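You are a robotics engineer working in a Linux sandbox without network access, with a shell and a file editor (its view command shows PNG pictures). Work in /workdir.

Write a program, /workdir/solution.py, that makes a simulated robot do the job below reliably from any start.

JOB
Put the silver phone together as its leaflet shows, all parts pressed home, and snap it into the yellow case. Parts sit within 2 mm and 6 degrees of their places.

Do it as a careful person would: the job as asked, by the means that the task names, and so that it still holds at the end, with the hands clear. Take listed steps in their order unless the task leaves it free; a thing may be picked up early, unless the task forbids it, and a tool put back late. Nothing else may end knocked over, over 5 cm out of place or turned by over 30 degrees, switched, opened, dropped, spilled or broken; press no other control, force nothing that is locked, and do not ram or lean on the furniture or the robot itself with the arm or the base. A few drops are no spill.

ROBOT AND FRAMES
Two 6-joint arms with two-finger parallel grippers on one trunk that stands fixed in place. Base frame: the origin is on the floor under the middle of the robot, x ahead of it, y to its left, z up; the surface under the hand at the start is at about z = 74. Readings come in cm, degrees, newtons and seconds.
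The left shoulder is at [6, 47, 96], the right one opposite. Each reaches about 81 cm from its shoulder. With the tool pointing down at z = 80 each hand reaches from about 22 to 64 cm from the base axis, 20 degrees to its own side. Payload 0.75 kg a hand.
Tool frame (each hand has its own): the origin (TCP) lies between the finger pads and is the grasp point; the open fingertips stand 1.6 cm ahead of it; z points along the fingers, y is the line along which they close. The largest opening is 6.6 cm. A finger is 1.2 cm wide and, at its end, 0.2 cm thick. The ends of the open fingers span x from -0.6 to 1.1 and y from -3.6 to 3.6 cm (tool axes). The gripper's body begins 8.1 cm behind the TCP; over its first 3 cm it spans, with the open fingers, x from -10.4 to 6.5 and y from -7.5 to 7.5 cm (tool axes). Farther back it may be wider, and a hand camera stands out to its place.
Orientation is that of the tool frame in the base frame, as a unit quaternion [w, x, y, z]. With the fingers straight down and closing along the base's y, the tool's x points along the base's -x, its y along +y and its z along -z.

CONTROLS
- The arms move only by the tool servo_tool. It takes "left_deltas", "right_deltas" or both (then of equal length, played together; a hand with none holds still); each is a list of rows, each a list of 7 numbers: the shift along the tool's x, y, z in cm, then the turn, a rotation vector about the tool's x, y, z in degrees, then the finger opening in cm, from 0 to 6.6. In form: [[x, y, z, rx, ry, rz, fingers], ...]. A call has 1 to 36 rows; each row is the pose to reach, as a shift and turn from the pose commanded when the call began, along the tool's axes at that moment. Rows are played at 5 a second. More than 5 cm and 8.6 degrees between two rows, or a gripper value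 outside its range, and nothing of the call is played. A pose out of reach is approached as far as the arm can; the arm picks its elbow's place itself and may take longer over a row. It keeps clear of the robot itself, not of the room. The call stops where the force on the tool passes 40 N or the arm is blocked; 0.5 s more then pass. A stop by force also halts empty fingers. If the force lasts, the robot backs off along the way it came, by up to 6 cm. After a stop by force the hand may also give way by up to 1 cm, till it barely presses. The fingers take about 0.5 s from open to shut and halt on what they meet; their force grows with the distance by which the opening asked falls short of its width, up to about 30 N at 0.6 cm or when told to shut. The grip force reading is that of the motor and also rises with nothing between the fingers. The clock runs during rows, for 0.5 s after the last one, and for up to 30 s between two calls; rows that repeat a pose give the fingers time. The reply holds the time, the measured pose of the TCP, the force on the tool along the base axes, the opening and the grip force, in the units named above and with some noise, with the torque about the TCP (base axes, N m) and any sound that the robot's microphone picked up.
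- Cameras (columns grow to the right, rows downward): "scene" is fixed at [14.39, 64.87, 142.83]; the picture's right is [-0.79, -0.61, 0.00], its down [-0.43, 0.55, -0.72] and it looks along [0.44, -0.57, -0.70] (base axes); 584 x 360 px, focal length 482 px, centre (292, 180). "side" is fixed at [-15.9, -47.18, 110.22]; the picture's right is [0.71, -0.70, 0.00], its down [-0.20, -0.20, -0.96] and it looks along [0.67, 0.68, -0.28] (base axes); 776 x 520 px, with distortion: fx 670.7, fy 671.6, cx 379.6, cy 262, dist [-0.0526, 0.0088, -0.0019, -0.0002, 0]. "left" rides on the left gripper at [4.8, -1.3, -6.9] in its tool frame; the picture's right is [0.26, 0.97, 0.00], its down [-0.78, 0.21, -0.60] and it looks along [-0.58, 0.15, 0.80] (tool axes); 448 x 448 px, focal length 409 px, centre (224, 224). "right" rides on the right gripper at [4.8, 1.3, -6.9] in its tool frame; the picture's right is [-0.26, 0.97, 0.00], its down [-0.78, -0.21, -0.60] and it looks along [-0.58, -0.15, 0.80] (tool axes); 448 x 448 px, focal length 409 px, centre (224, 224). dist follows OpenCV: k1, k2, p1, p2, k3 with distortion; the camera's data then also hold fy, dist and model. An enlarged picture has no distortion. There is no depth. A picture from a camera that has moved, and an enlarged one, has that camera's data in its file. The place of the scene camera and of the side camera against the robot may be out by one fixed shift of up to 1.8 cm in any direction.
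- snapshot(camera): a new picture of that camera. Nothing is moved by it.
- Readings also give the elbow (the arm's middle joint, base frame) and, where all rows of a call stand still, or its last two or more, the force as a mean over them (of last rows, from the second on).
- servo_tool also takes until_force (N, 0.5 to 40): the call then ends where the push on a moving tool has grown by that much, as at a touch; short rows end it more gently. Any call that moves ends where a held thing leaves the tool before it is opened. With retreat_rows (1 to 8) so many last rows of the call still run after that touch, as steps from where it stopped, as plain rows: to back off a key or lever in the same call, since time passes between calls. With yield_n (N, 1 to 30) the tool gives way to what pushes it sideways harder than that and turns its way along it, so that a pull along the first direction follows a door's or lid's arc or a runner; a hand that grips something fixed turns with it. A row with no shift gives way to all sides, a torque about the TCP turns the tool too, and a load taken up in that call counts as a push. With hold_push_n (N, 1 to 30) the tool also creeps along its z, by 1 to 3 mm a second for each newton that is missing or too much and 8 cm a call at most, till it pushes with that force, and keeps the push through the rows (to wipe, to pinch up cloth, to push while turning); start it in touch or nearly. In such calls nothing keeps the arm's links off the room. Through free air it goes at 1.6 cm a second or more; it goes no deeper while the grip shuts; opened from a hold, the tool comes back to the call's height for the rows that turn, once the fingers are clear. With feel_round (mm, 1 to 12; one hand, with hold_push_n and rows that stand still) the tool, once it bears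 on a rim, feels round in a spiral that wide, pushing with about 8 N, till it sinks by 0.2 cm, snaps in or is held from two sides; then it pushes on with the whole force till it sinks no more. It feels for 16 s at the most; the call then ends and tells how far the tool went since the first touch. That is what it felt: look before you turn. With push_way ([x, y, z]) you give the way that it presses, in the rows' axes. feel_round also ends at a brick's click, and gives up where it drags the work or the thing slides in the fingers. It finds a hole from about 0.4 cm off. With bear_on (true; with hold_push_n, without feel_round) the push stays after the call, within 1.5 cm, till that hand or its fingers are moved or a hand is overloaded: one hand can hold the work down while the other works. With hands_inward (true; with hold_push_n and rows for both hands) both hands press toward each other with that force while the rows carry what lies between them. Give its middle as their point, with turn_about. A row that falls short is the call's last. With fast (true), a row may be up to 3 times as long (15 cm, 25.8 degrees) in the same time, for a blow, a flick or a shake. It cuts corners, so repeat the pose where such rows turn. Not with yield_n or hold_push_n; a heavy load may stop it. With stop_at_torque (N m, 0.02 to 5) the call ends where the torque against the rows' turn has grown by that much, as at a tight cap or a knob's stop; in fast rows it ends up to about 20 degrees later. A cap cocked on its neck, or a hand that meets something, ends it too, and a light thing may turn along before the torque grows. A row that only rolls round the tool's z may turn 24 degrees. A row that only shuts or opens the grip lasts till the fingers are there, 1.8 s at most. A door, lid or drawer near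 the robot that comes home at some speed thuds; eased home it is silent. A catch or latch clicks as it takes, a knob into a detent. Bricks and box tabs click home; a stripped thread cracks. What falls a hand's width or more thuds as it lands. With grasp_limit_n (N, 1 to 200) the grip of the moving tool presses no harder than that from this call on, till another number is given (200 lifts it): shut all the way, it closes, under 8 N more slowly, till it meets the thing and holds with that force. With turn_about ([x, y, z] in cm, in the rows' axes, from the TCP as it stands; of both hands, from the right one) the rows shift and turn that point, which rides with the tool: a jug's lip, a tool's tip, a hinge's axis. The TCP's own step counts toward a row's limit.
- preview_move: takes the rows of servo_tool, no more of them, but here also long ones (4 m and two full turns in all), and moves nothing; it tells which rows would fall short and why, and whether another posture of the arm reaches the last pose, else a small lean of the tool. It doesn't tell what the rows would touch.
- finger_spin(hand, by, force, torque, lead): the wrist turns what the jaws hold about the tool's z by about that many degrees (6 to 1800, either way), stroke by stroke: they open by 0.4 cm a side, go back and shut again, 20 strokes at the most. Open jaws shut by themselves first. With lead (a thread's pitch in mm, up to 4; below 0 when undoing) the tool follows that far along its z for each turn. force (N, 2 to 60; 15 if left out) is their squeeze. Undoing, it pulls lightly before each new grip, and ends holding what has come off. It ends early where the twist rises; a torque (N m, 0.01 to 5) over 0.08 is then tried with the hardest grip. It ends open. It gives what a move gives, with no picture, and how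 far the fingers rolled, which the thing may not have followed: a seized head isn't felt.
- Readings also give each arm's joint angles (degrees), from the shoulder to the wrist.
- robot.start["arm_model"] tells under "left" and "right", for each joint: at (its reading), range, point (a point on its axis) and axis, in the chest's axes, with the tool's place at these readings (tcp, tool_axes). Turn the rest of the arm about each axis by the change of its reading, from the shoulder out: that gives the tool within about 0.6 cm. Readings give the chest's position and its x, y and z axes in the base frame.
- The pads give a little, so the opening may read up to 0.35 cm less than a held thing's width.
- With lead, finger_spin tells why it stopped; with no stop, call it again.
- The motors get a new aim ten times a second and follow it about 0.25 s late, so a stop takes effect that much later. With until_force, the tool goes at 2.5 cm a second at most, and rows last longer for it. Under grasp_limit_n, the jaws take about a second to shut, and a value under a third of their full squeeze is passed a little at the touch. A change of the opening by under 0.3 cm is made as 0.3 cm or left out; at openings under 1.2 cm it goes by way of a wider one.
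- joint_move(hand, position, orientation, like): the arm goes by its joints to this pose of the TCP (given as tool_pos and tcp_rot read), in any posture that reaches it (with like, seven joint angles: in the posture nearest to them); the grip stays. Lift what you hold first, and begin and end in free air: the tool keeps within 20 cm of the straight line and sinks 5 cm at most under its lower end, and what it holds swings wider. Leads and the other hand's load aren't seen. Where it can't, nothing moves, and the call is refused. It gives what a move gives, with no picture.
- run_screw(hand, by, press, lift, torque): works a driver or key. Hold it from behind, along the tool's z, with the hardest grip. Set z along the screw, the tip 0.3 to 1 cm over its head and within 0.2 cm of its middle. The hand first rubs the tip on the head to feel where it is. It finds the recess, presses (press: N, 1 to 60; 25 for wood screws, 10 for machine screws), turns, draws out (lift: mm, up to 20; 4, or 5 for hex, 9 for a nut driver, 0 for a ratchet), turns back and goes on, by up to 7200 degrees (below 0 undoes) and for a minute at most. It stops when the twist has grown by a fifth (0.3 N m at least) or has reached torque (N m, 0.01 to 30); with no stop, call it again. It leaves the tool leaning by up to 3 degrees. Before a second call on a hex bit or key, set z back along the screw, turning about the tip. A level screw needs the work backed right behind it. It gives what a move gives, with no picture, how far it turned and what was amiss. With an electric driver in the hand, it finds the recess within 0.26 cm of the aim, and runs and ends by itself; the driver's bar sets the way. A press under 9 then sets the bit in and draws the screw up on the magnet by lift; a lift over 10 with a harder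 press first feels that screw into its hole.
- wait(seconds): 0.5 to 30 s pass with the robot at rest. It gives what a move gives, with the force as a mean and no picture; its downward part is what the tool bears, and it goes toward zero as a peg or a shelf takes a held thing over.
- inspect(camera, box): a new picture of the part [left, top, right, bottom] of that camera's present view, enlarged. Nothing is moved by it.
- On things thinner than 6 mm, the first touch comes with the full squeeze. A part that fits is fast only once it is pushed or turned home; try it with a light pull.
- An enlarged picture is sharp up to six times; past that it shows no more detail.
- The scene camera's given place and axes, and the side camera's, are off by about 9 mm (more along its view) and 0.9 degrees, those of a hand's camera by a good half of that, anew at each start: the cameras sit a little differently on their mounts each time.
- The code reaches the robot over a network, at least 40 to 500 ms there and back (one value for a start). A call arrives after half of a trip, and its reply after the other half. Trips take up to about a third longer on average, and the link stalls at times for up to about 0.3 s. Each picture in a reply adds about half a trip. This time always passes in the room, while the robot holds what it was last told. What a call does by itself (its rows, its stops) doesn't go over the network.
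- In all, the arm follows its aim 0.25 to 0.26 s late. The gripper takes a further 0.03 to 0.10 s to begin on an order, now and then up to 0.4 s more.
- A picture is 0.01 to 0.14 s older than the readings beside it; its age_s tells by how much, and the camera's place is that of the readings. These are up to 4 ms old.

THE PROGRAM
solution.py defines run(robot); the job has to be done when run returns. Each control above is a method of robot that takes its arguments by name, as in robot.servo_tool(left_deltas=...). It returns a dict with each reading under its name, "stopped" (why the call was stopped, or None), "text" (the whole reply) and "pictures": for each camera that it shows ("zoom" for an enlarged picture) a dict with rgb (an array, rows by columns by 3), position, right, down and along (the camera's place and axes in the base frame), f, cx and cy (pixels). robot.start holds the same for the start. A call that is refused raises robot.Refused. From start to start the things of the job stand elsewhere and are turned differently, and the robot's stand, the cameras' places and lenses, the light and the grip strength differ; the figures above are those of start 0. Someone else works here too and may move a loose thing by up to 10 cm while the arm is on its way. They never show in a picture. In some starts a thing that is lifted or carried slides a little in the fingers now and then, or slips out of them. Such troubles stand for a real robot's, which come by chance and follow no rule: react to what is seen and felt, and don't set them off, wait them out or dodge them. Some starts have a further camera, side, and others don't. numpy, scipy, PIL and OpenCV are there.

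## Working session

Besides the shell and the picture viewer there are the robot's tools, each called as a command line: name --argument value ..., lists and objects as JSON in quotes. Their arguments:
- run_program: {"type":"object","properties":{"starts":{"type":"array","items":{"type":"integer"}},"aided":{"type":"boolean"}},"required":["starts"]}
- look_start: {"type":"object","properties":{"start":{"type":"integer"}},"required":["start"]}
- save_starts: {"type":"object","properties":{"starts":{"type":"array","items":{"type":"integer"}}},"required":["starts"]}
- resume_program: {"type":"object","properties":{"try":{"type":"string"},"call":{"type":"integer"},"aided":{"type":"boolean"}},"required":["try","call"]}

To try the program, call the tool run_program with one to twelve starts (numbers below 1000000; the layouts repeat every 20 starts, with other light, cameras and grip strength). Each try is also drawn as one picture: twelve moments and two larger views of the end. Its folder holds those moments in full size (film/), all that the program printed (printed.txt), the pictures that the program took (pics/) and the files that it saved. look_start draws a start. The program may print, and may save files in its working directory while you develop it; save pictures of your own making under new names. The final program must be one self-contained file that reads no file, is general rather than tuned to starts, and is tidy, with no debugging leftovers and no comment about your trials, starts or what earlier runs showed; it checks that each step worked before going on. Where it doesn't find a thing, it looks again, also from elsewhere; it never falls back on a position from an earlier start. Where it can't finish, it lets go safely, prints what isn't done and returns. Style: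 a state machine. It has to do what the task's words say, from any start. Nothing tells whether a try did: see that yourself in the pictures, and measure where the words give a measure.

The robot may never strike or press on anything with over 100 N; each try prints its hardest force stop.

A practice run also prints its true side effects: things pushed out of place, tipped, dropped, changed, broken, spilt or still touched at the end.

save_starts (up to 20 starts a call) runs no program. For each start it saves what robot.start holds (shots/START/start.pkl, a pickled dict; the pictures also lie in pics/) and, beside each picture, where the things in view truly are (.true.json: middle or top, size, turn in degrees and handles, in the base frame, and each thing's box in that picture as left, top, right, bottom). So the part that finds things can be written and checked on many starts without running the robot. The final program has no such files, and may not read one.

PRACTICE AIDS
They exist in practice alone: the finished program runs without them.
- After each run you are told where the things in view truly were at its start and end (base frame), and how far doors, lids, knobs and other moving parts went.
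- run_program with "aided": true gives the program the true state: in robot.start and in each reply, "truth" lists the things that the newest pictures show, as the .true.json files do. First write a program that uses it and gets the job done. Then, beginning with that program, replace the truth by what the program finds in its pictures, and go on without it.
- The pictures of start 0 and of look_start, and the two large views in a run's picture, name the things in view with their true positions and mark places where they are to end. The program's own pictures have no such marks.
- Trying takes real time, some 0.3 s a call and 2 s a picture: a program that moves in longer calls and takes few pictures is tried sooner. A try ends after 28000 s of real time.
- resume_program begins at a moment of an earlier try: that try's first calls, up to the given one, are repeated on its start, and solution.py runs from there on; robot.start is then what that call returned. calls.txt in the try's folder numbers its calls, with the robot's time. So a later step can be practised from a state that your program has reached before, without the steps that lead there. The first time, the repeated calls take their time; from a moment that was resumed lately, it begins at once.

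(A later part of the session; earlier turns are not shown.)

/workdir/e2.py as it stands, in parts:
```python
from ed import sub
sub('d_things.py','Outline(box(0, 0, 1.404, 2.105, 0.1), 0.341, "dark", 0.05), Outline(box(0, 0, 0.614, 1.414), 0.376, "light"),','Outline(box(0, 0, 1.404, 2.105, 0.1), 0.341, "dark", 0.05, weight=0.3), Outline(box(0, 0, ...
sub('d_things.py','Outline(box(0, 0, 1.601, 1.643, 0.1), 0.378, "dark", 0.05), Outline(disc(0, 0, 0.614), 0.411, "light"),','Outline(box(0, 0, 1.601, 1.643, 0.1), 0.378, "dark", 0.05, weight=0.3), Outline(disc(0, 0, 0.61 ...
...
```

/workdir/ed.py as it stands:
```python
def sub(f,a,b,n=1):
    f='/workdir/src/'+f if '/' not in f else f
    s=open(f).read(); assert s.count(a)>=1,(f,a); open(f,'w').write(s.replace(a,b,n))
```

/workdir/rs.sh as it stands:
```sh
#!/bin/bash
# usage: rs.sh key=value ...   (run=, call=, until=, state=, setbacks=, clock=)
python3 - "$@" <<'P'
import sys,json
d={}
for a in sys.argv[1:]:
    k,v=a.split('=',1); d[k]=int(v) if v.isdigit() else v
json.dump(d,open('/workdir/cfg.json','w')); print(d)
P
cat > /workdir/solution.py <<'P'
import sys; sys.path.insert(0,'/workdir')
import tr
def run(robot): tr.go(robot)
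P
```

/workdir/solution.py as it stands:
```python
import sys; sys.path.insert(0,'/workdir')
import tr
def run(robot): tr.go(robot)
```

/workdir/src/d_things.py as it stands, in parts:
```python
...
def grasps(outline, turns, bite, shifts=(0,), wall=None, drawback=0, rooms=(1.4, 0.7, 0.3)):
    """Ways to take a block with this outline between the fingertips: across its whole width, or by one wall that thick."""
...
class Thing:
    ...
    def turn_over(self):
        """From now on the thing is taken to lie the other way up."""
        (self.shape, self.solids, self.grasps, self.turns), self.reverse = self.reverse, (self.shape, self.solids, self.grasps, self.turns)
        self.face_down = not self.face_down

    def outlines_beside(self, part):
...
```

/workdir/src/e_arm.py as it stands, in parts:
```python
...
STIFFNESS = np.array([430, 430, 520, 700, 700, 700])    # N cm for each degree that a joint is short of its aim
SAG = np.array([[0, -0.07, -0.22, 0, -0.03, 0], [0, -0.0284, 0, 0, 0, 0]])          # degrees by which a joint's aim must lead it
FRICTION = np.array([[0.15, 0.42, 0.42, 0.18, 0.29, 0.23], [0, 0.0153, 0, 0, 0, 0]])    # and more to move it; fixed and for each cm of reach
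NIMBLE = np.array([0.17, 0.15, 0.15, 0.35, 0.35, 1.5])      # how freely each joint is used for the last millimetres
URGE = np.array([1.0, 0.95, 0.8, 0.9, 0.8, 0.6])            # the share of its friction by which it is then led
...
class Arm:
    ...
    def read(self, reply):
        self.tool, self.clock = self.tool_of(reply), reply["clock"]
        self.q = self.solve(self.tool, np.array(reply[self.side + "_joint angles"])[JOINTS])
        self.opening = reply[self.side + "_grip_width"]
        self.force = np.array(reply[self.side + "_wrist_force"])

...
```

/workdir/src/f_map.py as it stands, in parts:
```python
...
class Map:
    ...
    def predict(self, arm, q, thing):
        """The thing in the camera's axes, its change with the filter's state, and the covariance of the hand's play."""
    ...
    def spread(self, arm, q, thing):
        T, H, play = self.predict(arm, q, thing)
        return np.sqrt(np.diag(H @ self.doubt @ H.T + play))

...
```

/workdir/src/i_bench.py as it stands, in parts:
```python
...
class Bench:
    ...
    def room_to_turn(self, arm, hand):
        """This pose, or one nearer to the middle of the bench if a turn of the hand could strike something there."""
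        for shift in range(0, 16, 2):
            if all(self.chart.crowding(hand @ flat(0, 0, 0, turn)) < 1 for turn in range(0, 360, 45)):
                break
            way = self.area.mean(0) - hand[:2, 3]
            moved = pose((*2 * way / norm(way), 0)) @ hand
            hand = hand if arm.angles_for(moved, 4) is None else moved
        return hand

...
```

```bash
cd /workdir && for s in 101 103 106 108; do echo "=== $s"; sed -n '/TOSS/,$p' runs/098_start$s/log.txt | grep -v "ease\|follow\|see frame\|FUSED" | cut -c1-190 | head -48; done
```

```text
=== 101
  TOSS on purpose shield (33.00,11.00,87.00) yaw 90.0 tilt 96.0
  TROUBLE tossed on purpose
[185] t=309 BACK_OFF shield
  [186] heard: thud
[187] t=311 CHOOSE shield
  plan shield left turn 90 at [ 0.    0.   -0.18] lean 0 room 1.4 bite 0.29 cost 0.60 seat cpu 0.0
[187] t=311 SEARCH shield
  [190] pick_out shield face [(0.94, [31.9, 12.5, 74.1], 3)]
  [190] see shield s0.94 v1.00 (31.89,12.52,74.08) yaw -26.9 tilt 3.4 moved [ -1.2   -0.66 -13.91  -0.8    1.22  62.67] true [31.5, 12.3] z[74.0, 74.1] yaw -27.0 tilt 0
[190] t=314 CHOOSE shield
  plan shield left turn 0 at [0.   0.   0.04] lean 0 room 1.4 bite 0.06 cost 12.89 seat cpu 0.1
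[190] t=314 GRASP shield
  [192] see shield s0.85 v1.00 (31.87,12.47,73.99) yaw -26.9 tilt 0.2 moved [-0.12 -0.05 -0.01 -0.03  0.05  0.05] true [31.5, 12.3] z[74.0, 74.1] yaw -27.0 tilt 0
  [194] see shield s0.96 v1.00 (31.87,12.46,74.02) yaw -27.1 tilt 0.2 moved [-0.03 -0.02  0.02 -0.01  0.05 -0.16] true [31.5, 12.3] z[74.0, 74.1] yaw -27.0 tilt 0
[194] t=321 PINCH shield
  [199] clasp left width 1.67 opening 1.65 force 6.9
  [200] stopped: stopped in row 4 (left hand): the held thing left the tool; the commanded pose is now the measured one
  TROUBLE stopped in row 4 (left hand): the held thing left the tool; the commanded pose is now the measured one
[200] t=331 BACK_OFF shield
[203] t=335 CHOOSE shield
  plan shield left turn 0 at [0.   0.   0.04] lean 0 room 1.4 bite 0.06 cost 12.89 seat cpu 0.0
[203] t=335 SEARCH shield
  [206] pick_out shield face [(0.98, [31.9, 12.4, 74.1], 3)]
  [206] see shield s0.98 v1.00 (31.91,12.44,74.09) yaw -26.9 tilt 3.1 moved [ 0.07  0.06 -0.26 -0.08  2.89  0.26] true [31.5, 12.3] z[74.0, 74.1] yaw -27.0 tilt 0
[206] t=338 CHOOSE shield
  plan shield left turn 180 at [0.   0.   0.04] lean 0 room 1.4 bite 0.06 cost 12.91 seat cpu 0.1
[206] t=338 GRASP shield
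  [209] see shield s0.82 v1.00 (31.91,12.43,74.07) yaw -27.0 tilt 0.4 moved [-0.15 -0.01  0.07  0.13  0.26 -0.21] true [31.5, 12.3] z[74.0, 74.1] yaw -27.0 tilt 0
  [211] see shield s0.99 v1.00 (31.94,12.43,74.11) yaw -26.9 tilt 0.3 moved [-0.01  0.01  0.11 -0.07 -0.4   0.05] true [31.5, 12.3] z[74.0, 74.1] yaw -27.0 tilt 0
[211] t=348 PINCH shield
  [216] clasp left width 1.67 opening 1.67 force 5.4
[217] t=358 LIFT shield
  [220] held s0.92 v0.75 moved [-0.33 -0.04 -0.1  -1.26  2.07  1.02] opening 1.67 (31.63,12.68,77.37) yaw -25.7 tilt 2.6 true [31.4, 12.5] z[77.5, 77.7] yaw -27.0 tilt 1
[220] t=361 LOWER shield
  [226] held s0.88 v0.73 moved [ 0.06  0.01  0.07  0.96  1.82 -0.43] opening 1.67 (31.75,5.84,77.68) yaw -96.5 tilt 2.0 true [31.3, 5.6] z[77.7, 77.9] yaw -97.0 tilt 2
  [229] held s0.97 v0.72 moved [ 0.03  0.    0.06  0.13 -0.97 -0.13] opening 1.67 (31.68,5.86,74.88) yaw -96.3 tilt 0.7 true [31.3, 5.7] z[74.8, 75.1] yaw -97.0 tilt 3
[240] t=396 CHECK shield
  [242] see shield s0.86 v1.00 (31.78,5.89,74.64) yaw -95.8 tilt 1.5 moved [-0.04  0.03  0.03 -0.97 -1.29  0.11] true [31.3, 5.8] z[74.5, 74.7] yaw -96.0 tilt 0
  [245] see shield s0.93 v1.00 (31.77,5.91,74.61) yaw -95.7 tilt 3.1 moved [ 0.02  0.02 -0.06  2.06  3.98  0.08] true [31.3, 5.8] z[74.5, 74.7] yaw -96.0 tilt 0
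  LIE shield [ 0.01  0.02  0.19 -0.26  0.76 -0.26] true tilt 0
[245] t=405 PRESS shield
  [249] heard: snap
  [250] bear 14 [-0.04  0.06  0.05] low -0.01 [ 4.1 -5.7 20.1]
[251] t=417 CHECK shield
  [253] see shield s0.98 v1.00 (31.72,5.95,74.47) yaw -95.8 tilt 2.4 moved [ 0.02  0.   -0.    0.05  2.56  0.04] true [31.3, 5.8] z[74.4, 74.5] yaw -96.0 tilt 0
  LIE shield [0.02 0.   0.03 0.05 2.56 0.04] true tilt 0
[253] t=419 NEXT_STEP shield
=== 103
  TOSS on purpose shield (35.00,9.00,87.00) yaw 180.0 tilt 104.0
  TROUBLE tossed on purpose
[146] t=238 BACK_OFF shield
[148] t=241 CHOOSE shield
  plan shield left turn 90 at [ 0.    0.   -0.18] lean 0 room 1.4 bite 0.29 cost 0.58 seat cpu 0.0
[148] t=241 SEARCH shield
  [153] pick_out shield face [(0.56, [28.4, 0.7, 73.8], 2), (0.64, [31.8, 1.0, 73.8], 3), (0.49, [29.3, 3.9, 74.5], 6)]
  [154] pick_out shield back [(1.0, [33.1, 16.5, 74.0], 2, True)]
  [154] see shield s1.00 v1.00 (33.06,16.48,74.01) yaw -93.7 tilt 1.5 moved [ -7.43  -1.61 -14.18   2.24  -1.01  -3.53] true [32.7, 16.6] z[74.5, 74.6] yaw -94.0 tilt 180
[154] t=244 CHOOSE shield
  plan shield left turn 180 at [0.   0.   0.05] lean 0 room 1.4 bite 0.06 cost 14.00 seat cpu 0.0
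[154] t=244 GRASP shield
  [157] see shield s0.89 v1.00 (32.96,16.34,74.62) yaw -93.5 tilt 0.1 moved [0.11 0.02 0.16 0.11 0.09 0.01] true [32.7, 16.6] z[74.5, 74.6] yaw -94.0 tilt 180
  [159] see shield s0.97 v1.00 (32.96,16.33,74.54) yaw -93.6 tilt 0.2 moved [ 0.04  0.01  0.06  0.02 -0.17 -0.1 ] true [32.7, 16.6] z[74.5, 74.6] yaw -94.0 tilt 180
[159] t=256 PINCH shield
  [167] clasp left width 1.67 opening 0.0 force 25.7
[168] t=271 LIFT shield
  TROUBLE the fingers missed the shield lid
[168] t=271 BACK_OFF shield
[170] t=274 CHOOSE shield
  plan shield left turn 180 at [0.   0.   0.05] lean 0 room 1.4 bite 0.06 cost 14.00 seat cpu 0.0
[170] t=274 SEARCH shield
  [176] pick_out shield face [(0.52, [30.6, 4.3, 75.1], 1), (0.47, [31.6, 3.6, 74.3], 4)]
  [177] pick_out shield back [(1.0, [33.3, 16.2, 73.9], 1, True)]
  [177] see shield s1.00 v1.00 (33.30,16.15,73.90) yaw -93.3 tilt 0.6 moved [ 0.45  0.43 -0.2   1.52 -1.11  0.16] true [32.8, 16.5] z[74.5, 74.6] yaw -93.0 tilt 180
[177] t=280 CHOOSE shield
  plan shield left turn 180 at [0.   0.   0.05] lean 0 room 0.3 bite 0.06 cost 17.48 seat cpu 0.0
[177] t=280 GRASP shield
  [180] see shield s0.89 v1.00 (33.04,16.24,74.60) yaw -93.2 tilt 0.1 moved [ 0.   -0.06  0.14  0.04 -0.1   0.03] true [32.8, 16.5] z[74.5, 74.6] yaw -93.0 tilt 180
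  [182] see shield s0.94 v1.00 (33.07,16.26,74.52) yaw -93.4 tilt 0.2 moved [-0.    0.02  0.05  0.08 -0.16 -0.14] true [32.8, 16.5] z[74.5, 74.6] yaw -93.0 tilt 180
[182] t=291 PINCH shield
  [188] clasp left width 1.67 opening 1.65 force 7.4
[189] t=302 LIFT shield
  [192] held s0.91 v0.57 moved [-0.09 -0.01  0.03  1.77 -2.51 -0.22] opening 1.65 (33.07,16.49,77.55) yaw -93.6 tilt 3.0 true [32.8, 16.7] z[77.5, 77.7] yaw -94.0 tilt 179
[192] t=305 LOWER shield
[192] t=305 OFFER shield
[198] t=325 TAKE_OVER shield
  [199] face [-0.19  0.01 -0.08  1.73 -1.97 -0.46] in hand [ 0.    0.28  3.78 -0.52 -3.31 90.31]
  [201] face [-0.01 -0.01 -0.02  0.15  0.25  0.15] in hand [-0.15 -0.04  1.16 -0.52 -0.42 89.86]
  [205] face [ 0.02  0.02 -0.01 -0.28  0.07  0.18] in hand [-0.12  0.04  0.42 -0.29  0.4  89.89]
  [211] face [ 0.01  0.01  0.01 -0.2   0.03 -0.  ] in hand [ 0.05 -0.05 -0.23 -0.01  0.14 90.25]
  [213] face [ 0.02  0.01 -0.03  0.01  0.04  0.04] in hand [-0.07 -0.04 -0.13 -0.17 -0.12 89.88]
  [215] clasp right width 1.89 opening 1.85 force 8.8
  [221] held s0.82 v0.67 moved [ 0.01 -0.01  0.04  1.   -0.65 -0.21] opening 1.85 (37.79,0.21,86.39) yaw -2.5 tilt 92.7 true [37.8, 0.3] z[85.6, 87.3] yaw -3.0 tilt 90
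   grip None
  [225] held s0.91 v0.71 moved [ 0.01 -0.13 -0.13 -2.87  0.71  0.43] opening 1.85 (37.48,-7.56,91.63) yaw -89.6 tilt 1.7 true [37.1, -7.3] z[91.7, 91.9] yaw -90.0 tilt 2
[225] t=370 LOWER shield
  [229] held s0.89 v0.71 moved [-0.01 -0.07  0.09  1.79 -0.77 -0.51] opening 1.85 (29.85,1.35,77.82) yaw -90.8 tilt 2.6 true [29.6, 1.6] z[77.8, 78.0] yaw -91.0 tilt 1
=== 106
  TOSS on purpose shield (33.00,11.00,87.00) yaw 90.0 tilt 96.0
  TROUBLE tossed on purpose
[150] t=208 BACK_OFF shield
  [151] heard: thud
[152] t=210 CHOOSE shield
  plan shield left turn 90 at [ 0.    0.   -0.18] lean 0 room 1.4 bite 0.29 cost 0.58 seat cpu 0.0
[152] t=210 SEARCH shield
  [155] pick_out shield face [(0.94, [33.1, 12.2, 73.6], 2)]
  [155] see shield s0.94 v1.00 (33.12,12.21,73.58) yaw -89.5 tilt 1.9 moved [ -1.12   0.31 -14.66   2.01   1.36   0.41] true [32.1, 12.5] z[74.0, 74.1] yaw -90.0 tilt 0
[155] t=212 CHOOSE shield
  plan shield left turn 0 at [0.   0.   0.04] lean 0 room 1.4 bite 0.07 cost 12.89 seat cpu 0.1
[155] t=212 GRASP shield
  [157] see shield s0.84 v1.00 (33.01,12.28,73.99) yaw -89.9 tilt 0.0 moved [-0.03  0.03 -0.01 -0.   -0.07 -0.02] true [32.1, 12.5] z[74.0, 74.1] yaw -90.0 tilt 0
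  [159] see shield s0.88 v1.00 (33.04,12.26,73.96) yaw -89.8 tilt 0.3 moved [ 0.01  0.04 -0.04  0.07  0.28  0.07] true [32.1, 12.5] z[74.0, 74.1] yaw -90.0 tilt 0
[159] t=218 PINCH shield
  [164] clasp left width 1.67 opening 1.65 force 6.6
  [165] stopped: stopped in row 4 (left hand): the held thing left the tool; the commanded pose is now the measured one
  TROUBLE stopped in row 4 (left hand): the held thing left the tool; the commanded pose is now the measured one
[165] t=227 BACK_OFF shield
[168] t=230 CHOOSE shield
  plan shield left turn 0 at [0.   0.   0.04] lean 0 room 1.4 bite 0.07 cost 12.89 seat cpu 0.0
[168] t=230 SEARCH shield
  [171] pick_out shield face [(0.93, [33.2, 12.2, 73.6], 2)]
  [171] see shield s0.93 v1.00 (33.18,12.23,73.61) yaw -89.1 tilt 1.6 moved [ 0.24  0.16 -0.76  1.27  0.86  0.66] true [32.2, 12.5] z[74.0, 74.1] yaw -90.0 tilt 0
[171] t=232 CHOOSE shield
  plan shield left turn 180 at [0.   0.   0.04] lean 0 room 1.4 bite 0.07 cost 12.88 seat cpu 0.1
[171] t=232 GRASP shield
  [174] see shield s0.92 v1.00 (33.10,12.35,74.04) yaw -89.4 tilt 0.1 moved [-0.06  0.06  0.04  0.    0.05  0.06] true [32.2, 12.5] z[74.0, 74.1] yaw -90.0 tilt 0
  [176] see shield s0.95 v1.00 (33.07,12.41,73.98) yaw -89.4 tilt 0.4 moved [-0.06 -0.02 -0.03  0.   -0.45  0.04] true [32.2, 12.5] z[74.0, 74.1] yaw -90.0 tilt 0
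[176] t=241 PINCH shield
  [182] clasp left width 1.67 opening 1.65 force 6.8
[183] t=250 LIFT shield
  [186] held s0.88 v0.75 moved [-0.19 -0.02 -0.08  0.09  1.85  0.58] opening 1.65 (33.05,12.58,77.62) yaw -89.2 tilt 1.7 true [32.2, 12.7] z[77.7, 77.9] yaw -90.0 tilt 0
[186] t=253 LOWER shield
  [190] held s0.95 v0.73 moved [ 0.06  0.02  0.11  0.45  1.15 -0.22] opening 1.65 (34.09,4.49,77.81) yaw -85.0 tilt 1.6 true [33.3, 4.7] z[77.9, 78.0] yaw -85.0 tilt 1
  [193] held s0.95 v0.71 moved [-0.03 -0.01 -0.03 -0.67 -1.74  0.33] opening 1.65 (34.06,4.43,74.50) yaw -84.3 tilt 1.6 true [33.2, 4.6] z[74.6, 74.8] yaw -85.0 tilt 3
[195] t=263 CHECK shield
  [197] see shield s0.94 v1.00 (34.08,4.35,74.51) yaw -84.6 tilt 0.5 moved [ 0.02 -0.    0.05 -0.46  0.03  0.12] true [33.2, 4.6] z[74.5, 74.7] yaw -85.0 tilt 0
  [200] see shield s0.88 v1.00 (34.13,4.34,74.39) yaw -84.6 tilt 1.0 moved [ 0.04  0.02 -0.06  0.05  0.74  0.02] true [33.2, 4.6] z[74.5, 74.7] yaw -85.0 tilt 0
  LIE shield [ 0.03  0.02  0.18 -1.18  0.92  0.08] true tilt 0
[200] t=270 PRESS shield
  [204] heard: snap
  [205] bear 14 [0.02 0.05 0.09] low 0.12 [-1.1  2.6 21.6]
[206] t=280 CHECK shield
  [208] see shield s0.90 v1.00 (34.08,4.37,74.41) yaw -84.5 tilt 2.7 moved [0.   0.   0.03 0.05 2.6  0.21] true [33.2, 4.6] z[74.4, 74.5] yaw -85.0 tilt 0
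  LIE shield [0.   0.   0.06 0.05 2.6  0.21] true tilt 0
[208] t=282 NEXT_STEP shield
=== 108
  TOSS on purpose shield (33.00,11.00,87.00) yaw 90.0 tilt 96.0
  TROUBLE tossed on purpose
[135] t=222 BACK_OFF shield
  [136] heard: thud
[137] t=224 CHOOSE shield
  plan shield left turn 90 at [-0.   -0.3  -0.18] lean 0 room 1.4 bite 0.29 cost 1.29 seat cpu 0.0
[137] t=224 SEARCH shield
  [140] pick_out shield face [(0.94, [33.2, 12.2, 73.7], 2)]
  [140] see shield s0.94 v1.00 (33.21,12.21,73.71) yaw -81.1 tilt 1.9 moved [ -0.93   0.45 -14.33   2.97   0.44   8.47] true [32.7, 12.2] z[74.0, 74.1] yaw -81.0 tilt 0
[140] t=227 CHOOSE shield
  plan shield left turn 0 at [-0.3   0.    0.04] lean 0 room 1.4 bite 0.07 cost 13.30 seat cpu 0.0
[140] t=227 GRASP shield
  [142] see shield s0.85 v1.00 (33.12,12.29,74.02) yaw -81.4 tilt 0.2 moved [-0.06  0.02  0.02 -0.13  0.13  0.1 ] true [32.7, 12.2] z[74.0, 74.1] yaw -81.0 tilt 0
  [144] see shield s0.97 v1.00 (33.15,12.30,73.99) yaw -81.4 tilt 0.4 moved [-0.02  0.03 -0.01  0.08  0.34  0.07] true [32.7, 12.2] z[74.0, 74.1] yaw -81.0 tilt 0
[144] t=234 PINCH shield
  [150] clasp left width 1.67 opening 1.65 force 6.1
[151] t=244 LIFT shield
  [154] held s0.91 v0.73 moved [ 0.01 -0.    0.13 -0.86 -0.61 -0.17] opening 1.65 (33.05,12.37,77.62) yaw -81.7 tilt 1.1 true [32.5, 12.3] z[77.6, 77.7] yaw -81.0 tilt 0
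[154] t=247 LOWER shield
  [158] held s0.89 v0.72 moved [-0.02 -0.    0.04  1.    0.63  0.54] opening 1.65 (37.46,2.37,77.82) yaw -75.3 tilt 1.3 true [37.0, 2.3] z[77.7, 77.9] yaw -75.0 tilt 1
  [161] held s0.96 v0.71 moved [-0.04 -0.01  0.02 -1.48 -3.91 -0.75] opening 1.65 (37.59,2.22,74.78) yaw -76.6 tilt 4.2 true [37.2, 2.1] z[74.6, 74.8] yaw -76.0 tilt 2
[168] t=266 CHECK shield
  [170] see shield s0.91 v1.00 (37.52,2.12,74.52) yaw -75.3 tilt 1.7 moved [ 0.03  0.03 -0.03 -0.46  1.85  0.45] true [37.1, 2.1] z[74.5, 74.7] yaw -75.0 tilt 0
  [173] see shield s0.85 v1.00 (37.52,2.13,74.50) yaw -75.5 tilt 1.9 moved [-0.05 -0.01  0.    0.27  0.02 -0.24] true [37.1, 2.1] z[74.5, 74.7] yaw -75.0 tilt 0
  LIE shield [ 0.02  0.02  0.18 -0.52  2.01  0.36] true tilt 0
[173] t=275 PRESS shield
  [181] heard: snap
  [182] bear 14 [-0.04  0.05  0.08] low 0.04 [-4.3  5.8 16.1]
[183] t=299 CHECK shield
  [185] see shield s0.82 v1.00 (37.53,2.12,74.51) yaw -75.0 tilt 1.5 moved [ 0.03  0.01  0.08 -1.3   0.73  0.71] true [37.1, 2.1] z[74.4, 74.5] yaw -75.0 tilt 0
  LIE shield [ 0.03  0.01  0.11 -1.3   0.73  0.71] true tilt 0
[185] t=300 NEXT_STEP shield
```

```bash
cd /workdir && ./build.sh && wc solution.py && awk 'length>140' solution.py | wc -l && python3 - <<'E'
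import ast,re,collections
src=open('/workdir/solution.py').read()
t=ast.parse(src)
names=collections.Counter(re.findall(r'[A-Za-z_]\w*',src))
for n in ast.walk(t):
    if isinstance(n,(ast.FunctionDef,ast.ClassDef)) and names[n.name]<2: print('unused',n.name)
for n in t.body:
    if isinstance(n,ast.Assign):
        for x in ast.walk(n.targets[0]):
            if isinstance(x,ast.Name) and names[x.id]<2: print('unused',x.id)
for f in ast.walk(t):
    if isinstance(f,ast.FunctionDef):
        st={x.id for x in ast.walk(f) if isinstance(x,ast.Name) and isinstance(x.ctx,ast.Store)}|{a.arg for a in f.args.args}
        ld={x.id for x in ast.walk(f) if isinstance(x,ast.Name) and isinstance(x.ctx,ast.Load)}
        u=st-ld-{'_','self'}
        if u: print(f.name,u)
E
head -5 solution.py; cat build.sh; df -h /workdir | tail -1
```

```text
  2205  14793 117722 solution.py
  2205  14793 117722 solution.py
2
spread {'T'}
room_to_turn {'shift'}
import copy
import itertools
import math
from dataclasses import dataclass, replace

#!/bin/bash
cd /workdir && cat src/*.py > solution.py && python3 -c "import ast;ast.parse(open('solution.py').read())" && wc solution.py
/dev/vda        252G   28G   54G  34% /
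```

```bash
cd /workdir && awk 'length>140 {print FILENAME": "FNR": "$0}' src/*.py; PYTHONPATH=. python3 - <<'E'
from ed import sub
sub('f_map.py','''        T, H, play = self.predict(arm, q, thing)
        return np.sqrt''','''        _, H, play = self.predict(arm, q, thing)
        return np.sqrt''')
sub('i_bench.py','for shift in range(0, 16, 2):','for _ in range(8):')
sub('d_things.py','''        (self.shape, self.solids, self.grasps, self.turns), self.reverse = self.reverse, (self.shape, self.solids, self.grasps, self.turns)
        self.face_down = not self.face_down
''','''        before = self.shape, self.solids, self.grasps, self.turns
        self.shape, self.solids, self.grasps, self.turns = self.reverse
        self.reverse, self.face_down = before, not self.face_down
''')
E
```

```text
src/d_things.py: 152:     frame.grasps = [*grasps(outlines[-1], (0, 180), 0.43, (0, -1.2, 1.2, -2.4, 2.4)), *grasps(outlines[-1], (0, 180), 0.25, (0.6,), 0.16, 6),
src/e_arm.py: 8: FRICTION = np.array([[0.15, 0.42, 0.42, 0.18, 0.29, 0.23], [0, 0.0153, 0, 0, 0, 0]])    # and more to move it; fixed and for each cm of reach
```

```bash
cd /workdir && PYTHONPATH=. python3 - <<'E'
from ed import sub
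sub('d_things.py','''    frame.grasps = [*grasps(outlines[-1], (0, 180), 0.43, (0, -1.2, 1.2, -2.4, 2.4)), *grasps(outlines[-1], (0, 180), 0.25, (0.6,), 0.16, 6),
''','''    frame.grasps = [*grasps(outlines[-1], (0, 180), 0.43, (0, -1.2, 1.2, -2.4, 2.4)),
                    *grasps(outlines[-1], (0, 180), 0.25, (0.6,), 0.16, 6),
''')
sub('e_arm.py','''SAG = np.array([[0, -0.07, -0.22, 0, -0.03, 0], [0, -0.0284, 0, 0, 0, 0]])          # degrees by which a joint's aim must lead it
FRICTION = np.array([[0.15, 0.42, 0.42, 0.18, 0.29, 0.23], [0, 0.0153, 0, 0, 0, 0]])    # and more to move it; fixed and for each cm of reach
''','''# Degrees by which a joint's aim must lead it to hold it up, and further to move it: a fixed part, and one for each cm of reach.
SAG = np.array([[0, -0.07, -0.22, 0, -0.03, 0], [0, -0.0284, 0, 0, 0, 0]])
FRICTION = np.array([[0.15, 0.42, 0.42, 0.18, 0.29, 0.23], [0, 0.0153, 0, 0, 0, 0]])
''')
E
./build.sh; cp solution.py old/solution_099.py
```

```text
  2208  14800 117768 solution.py
```

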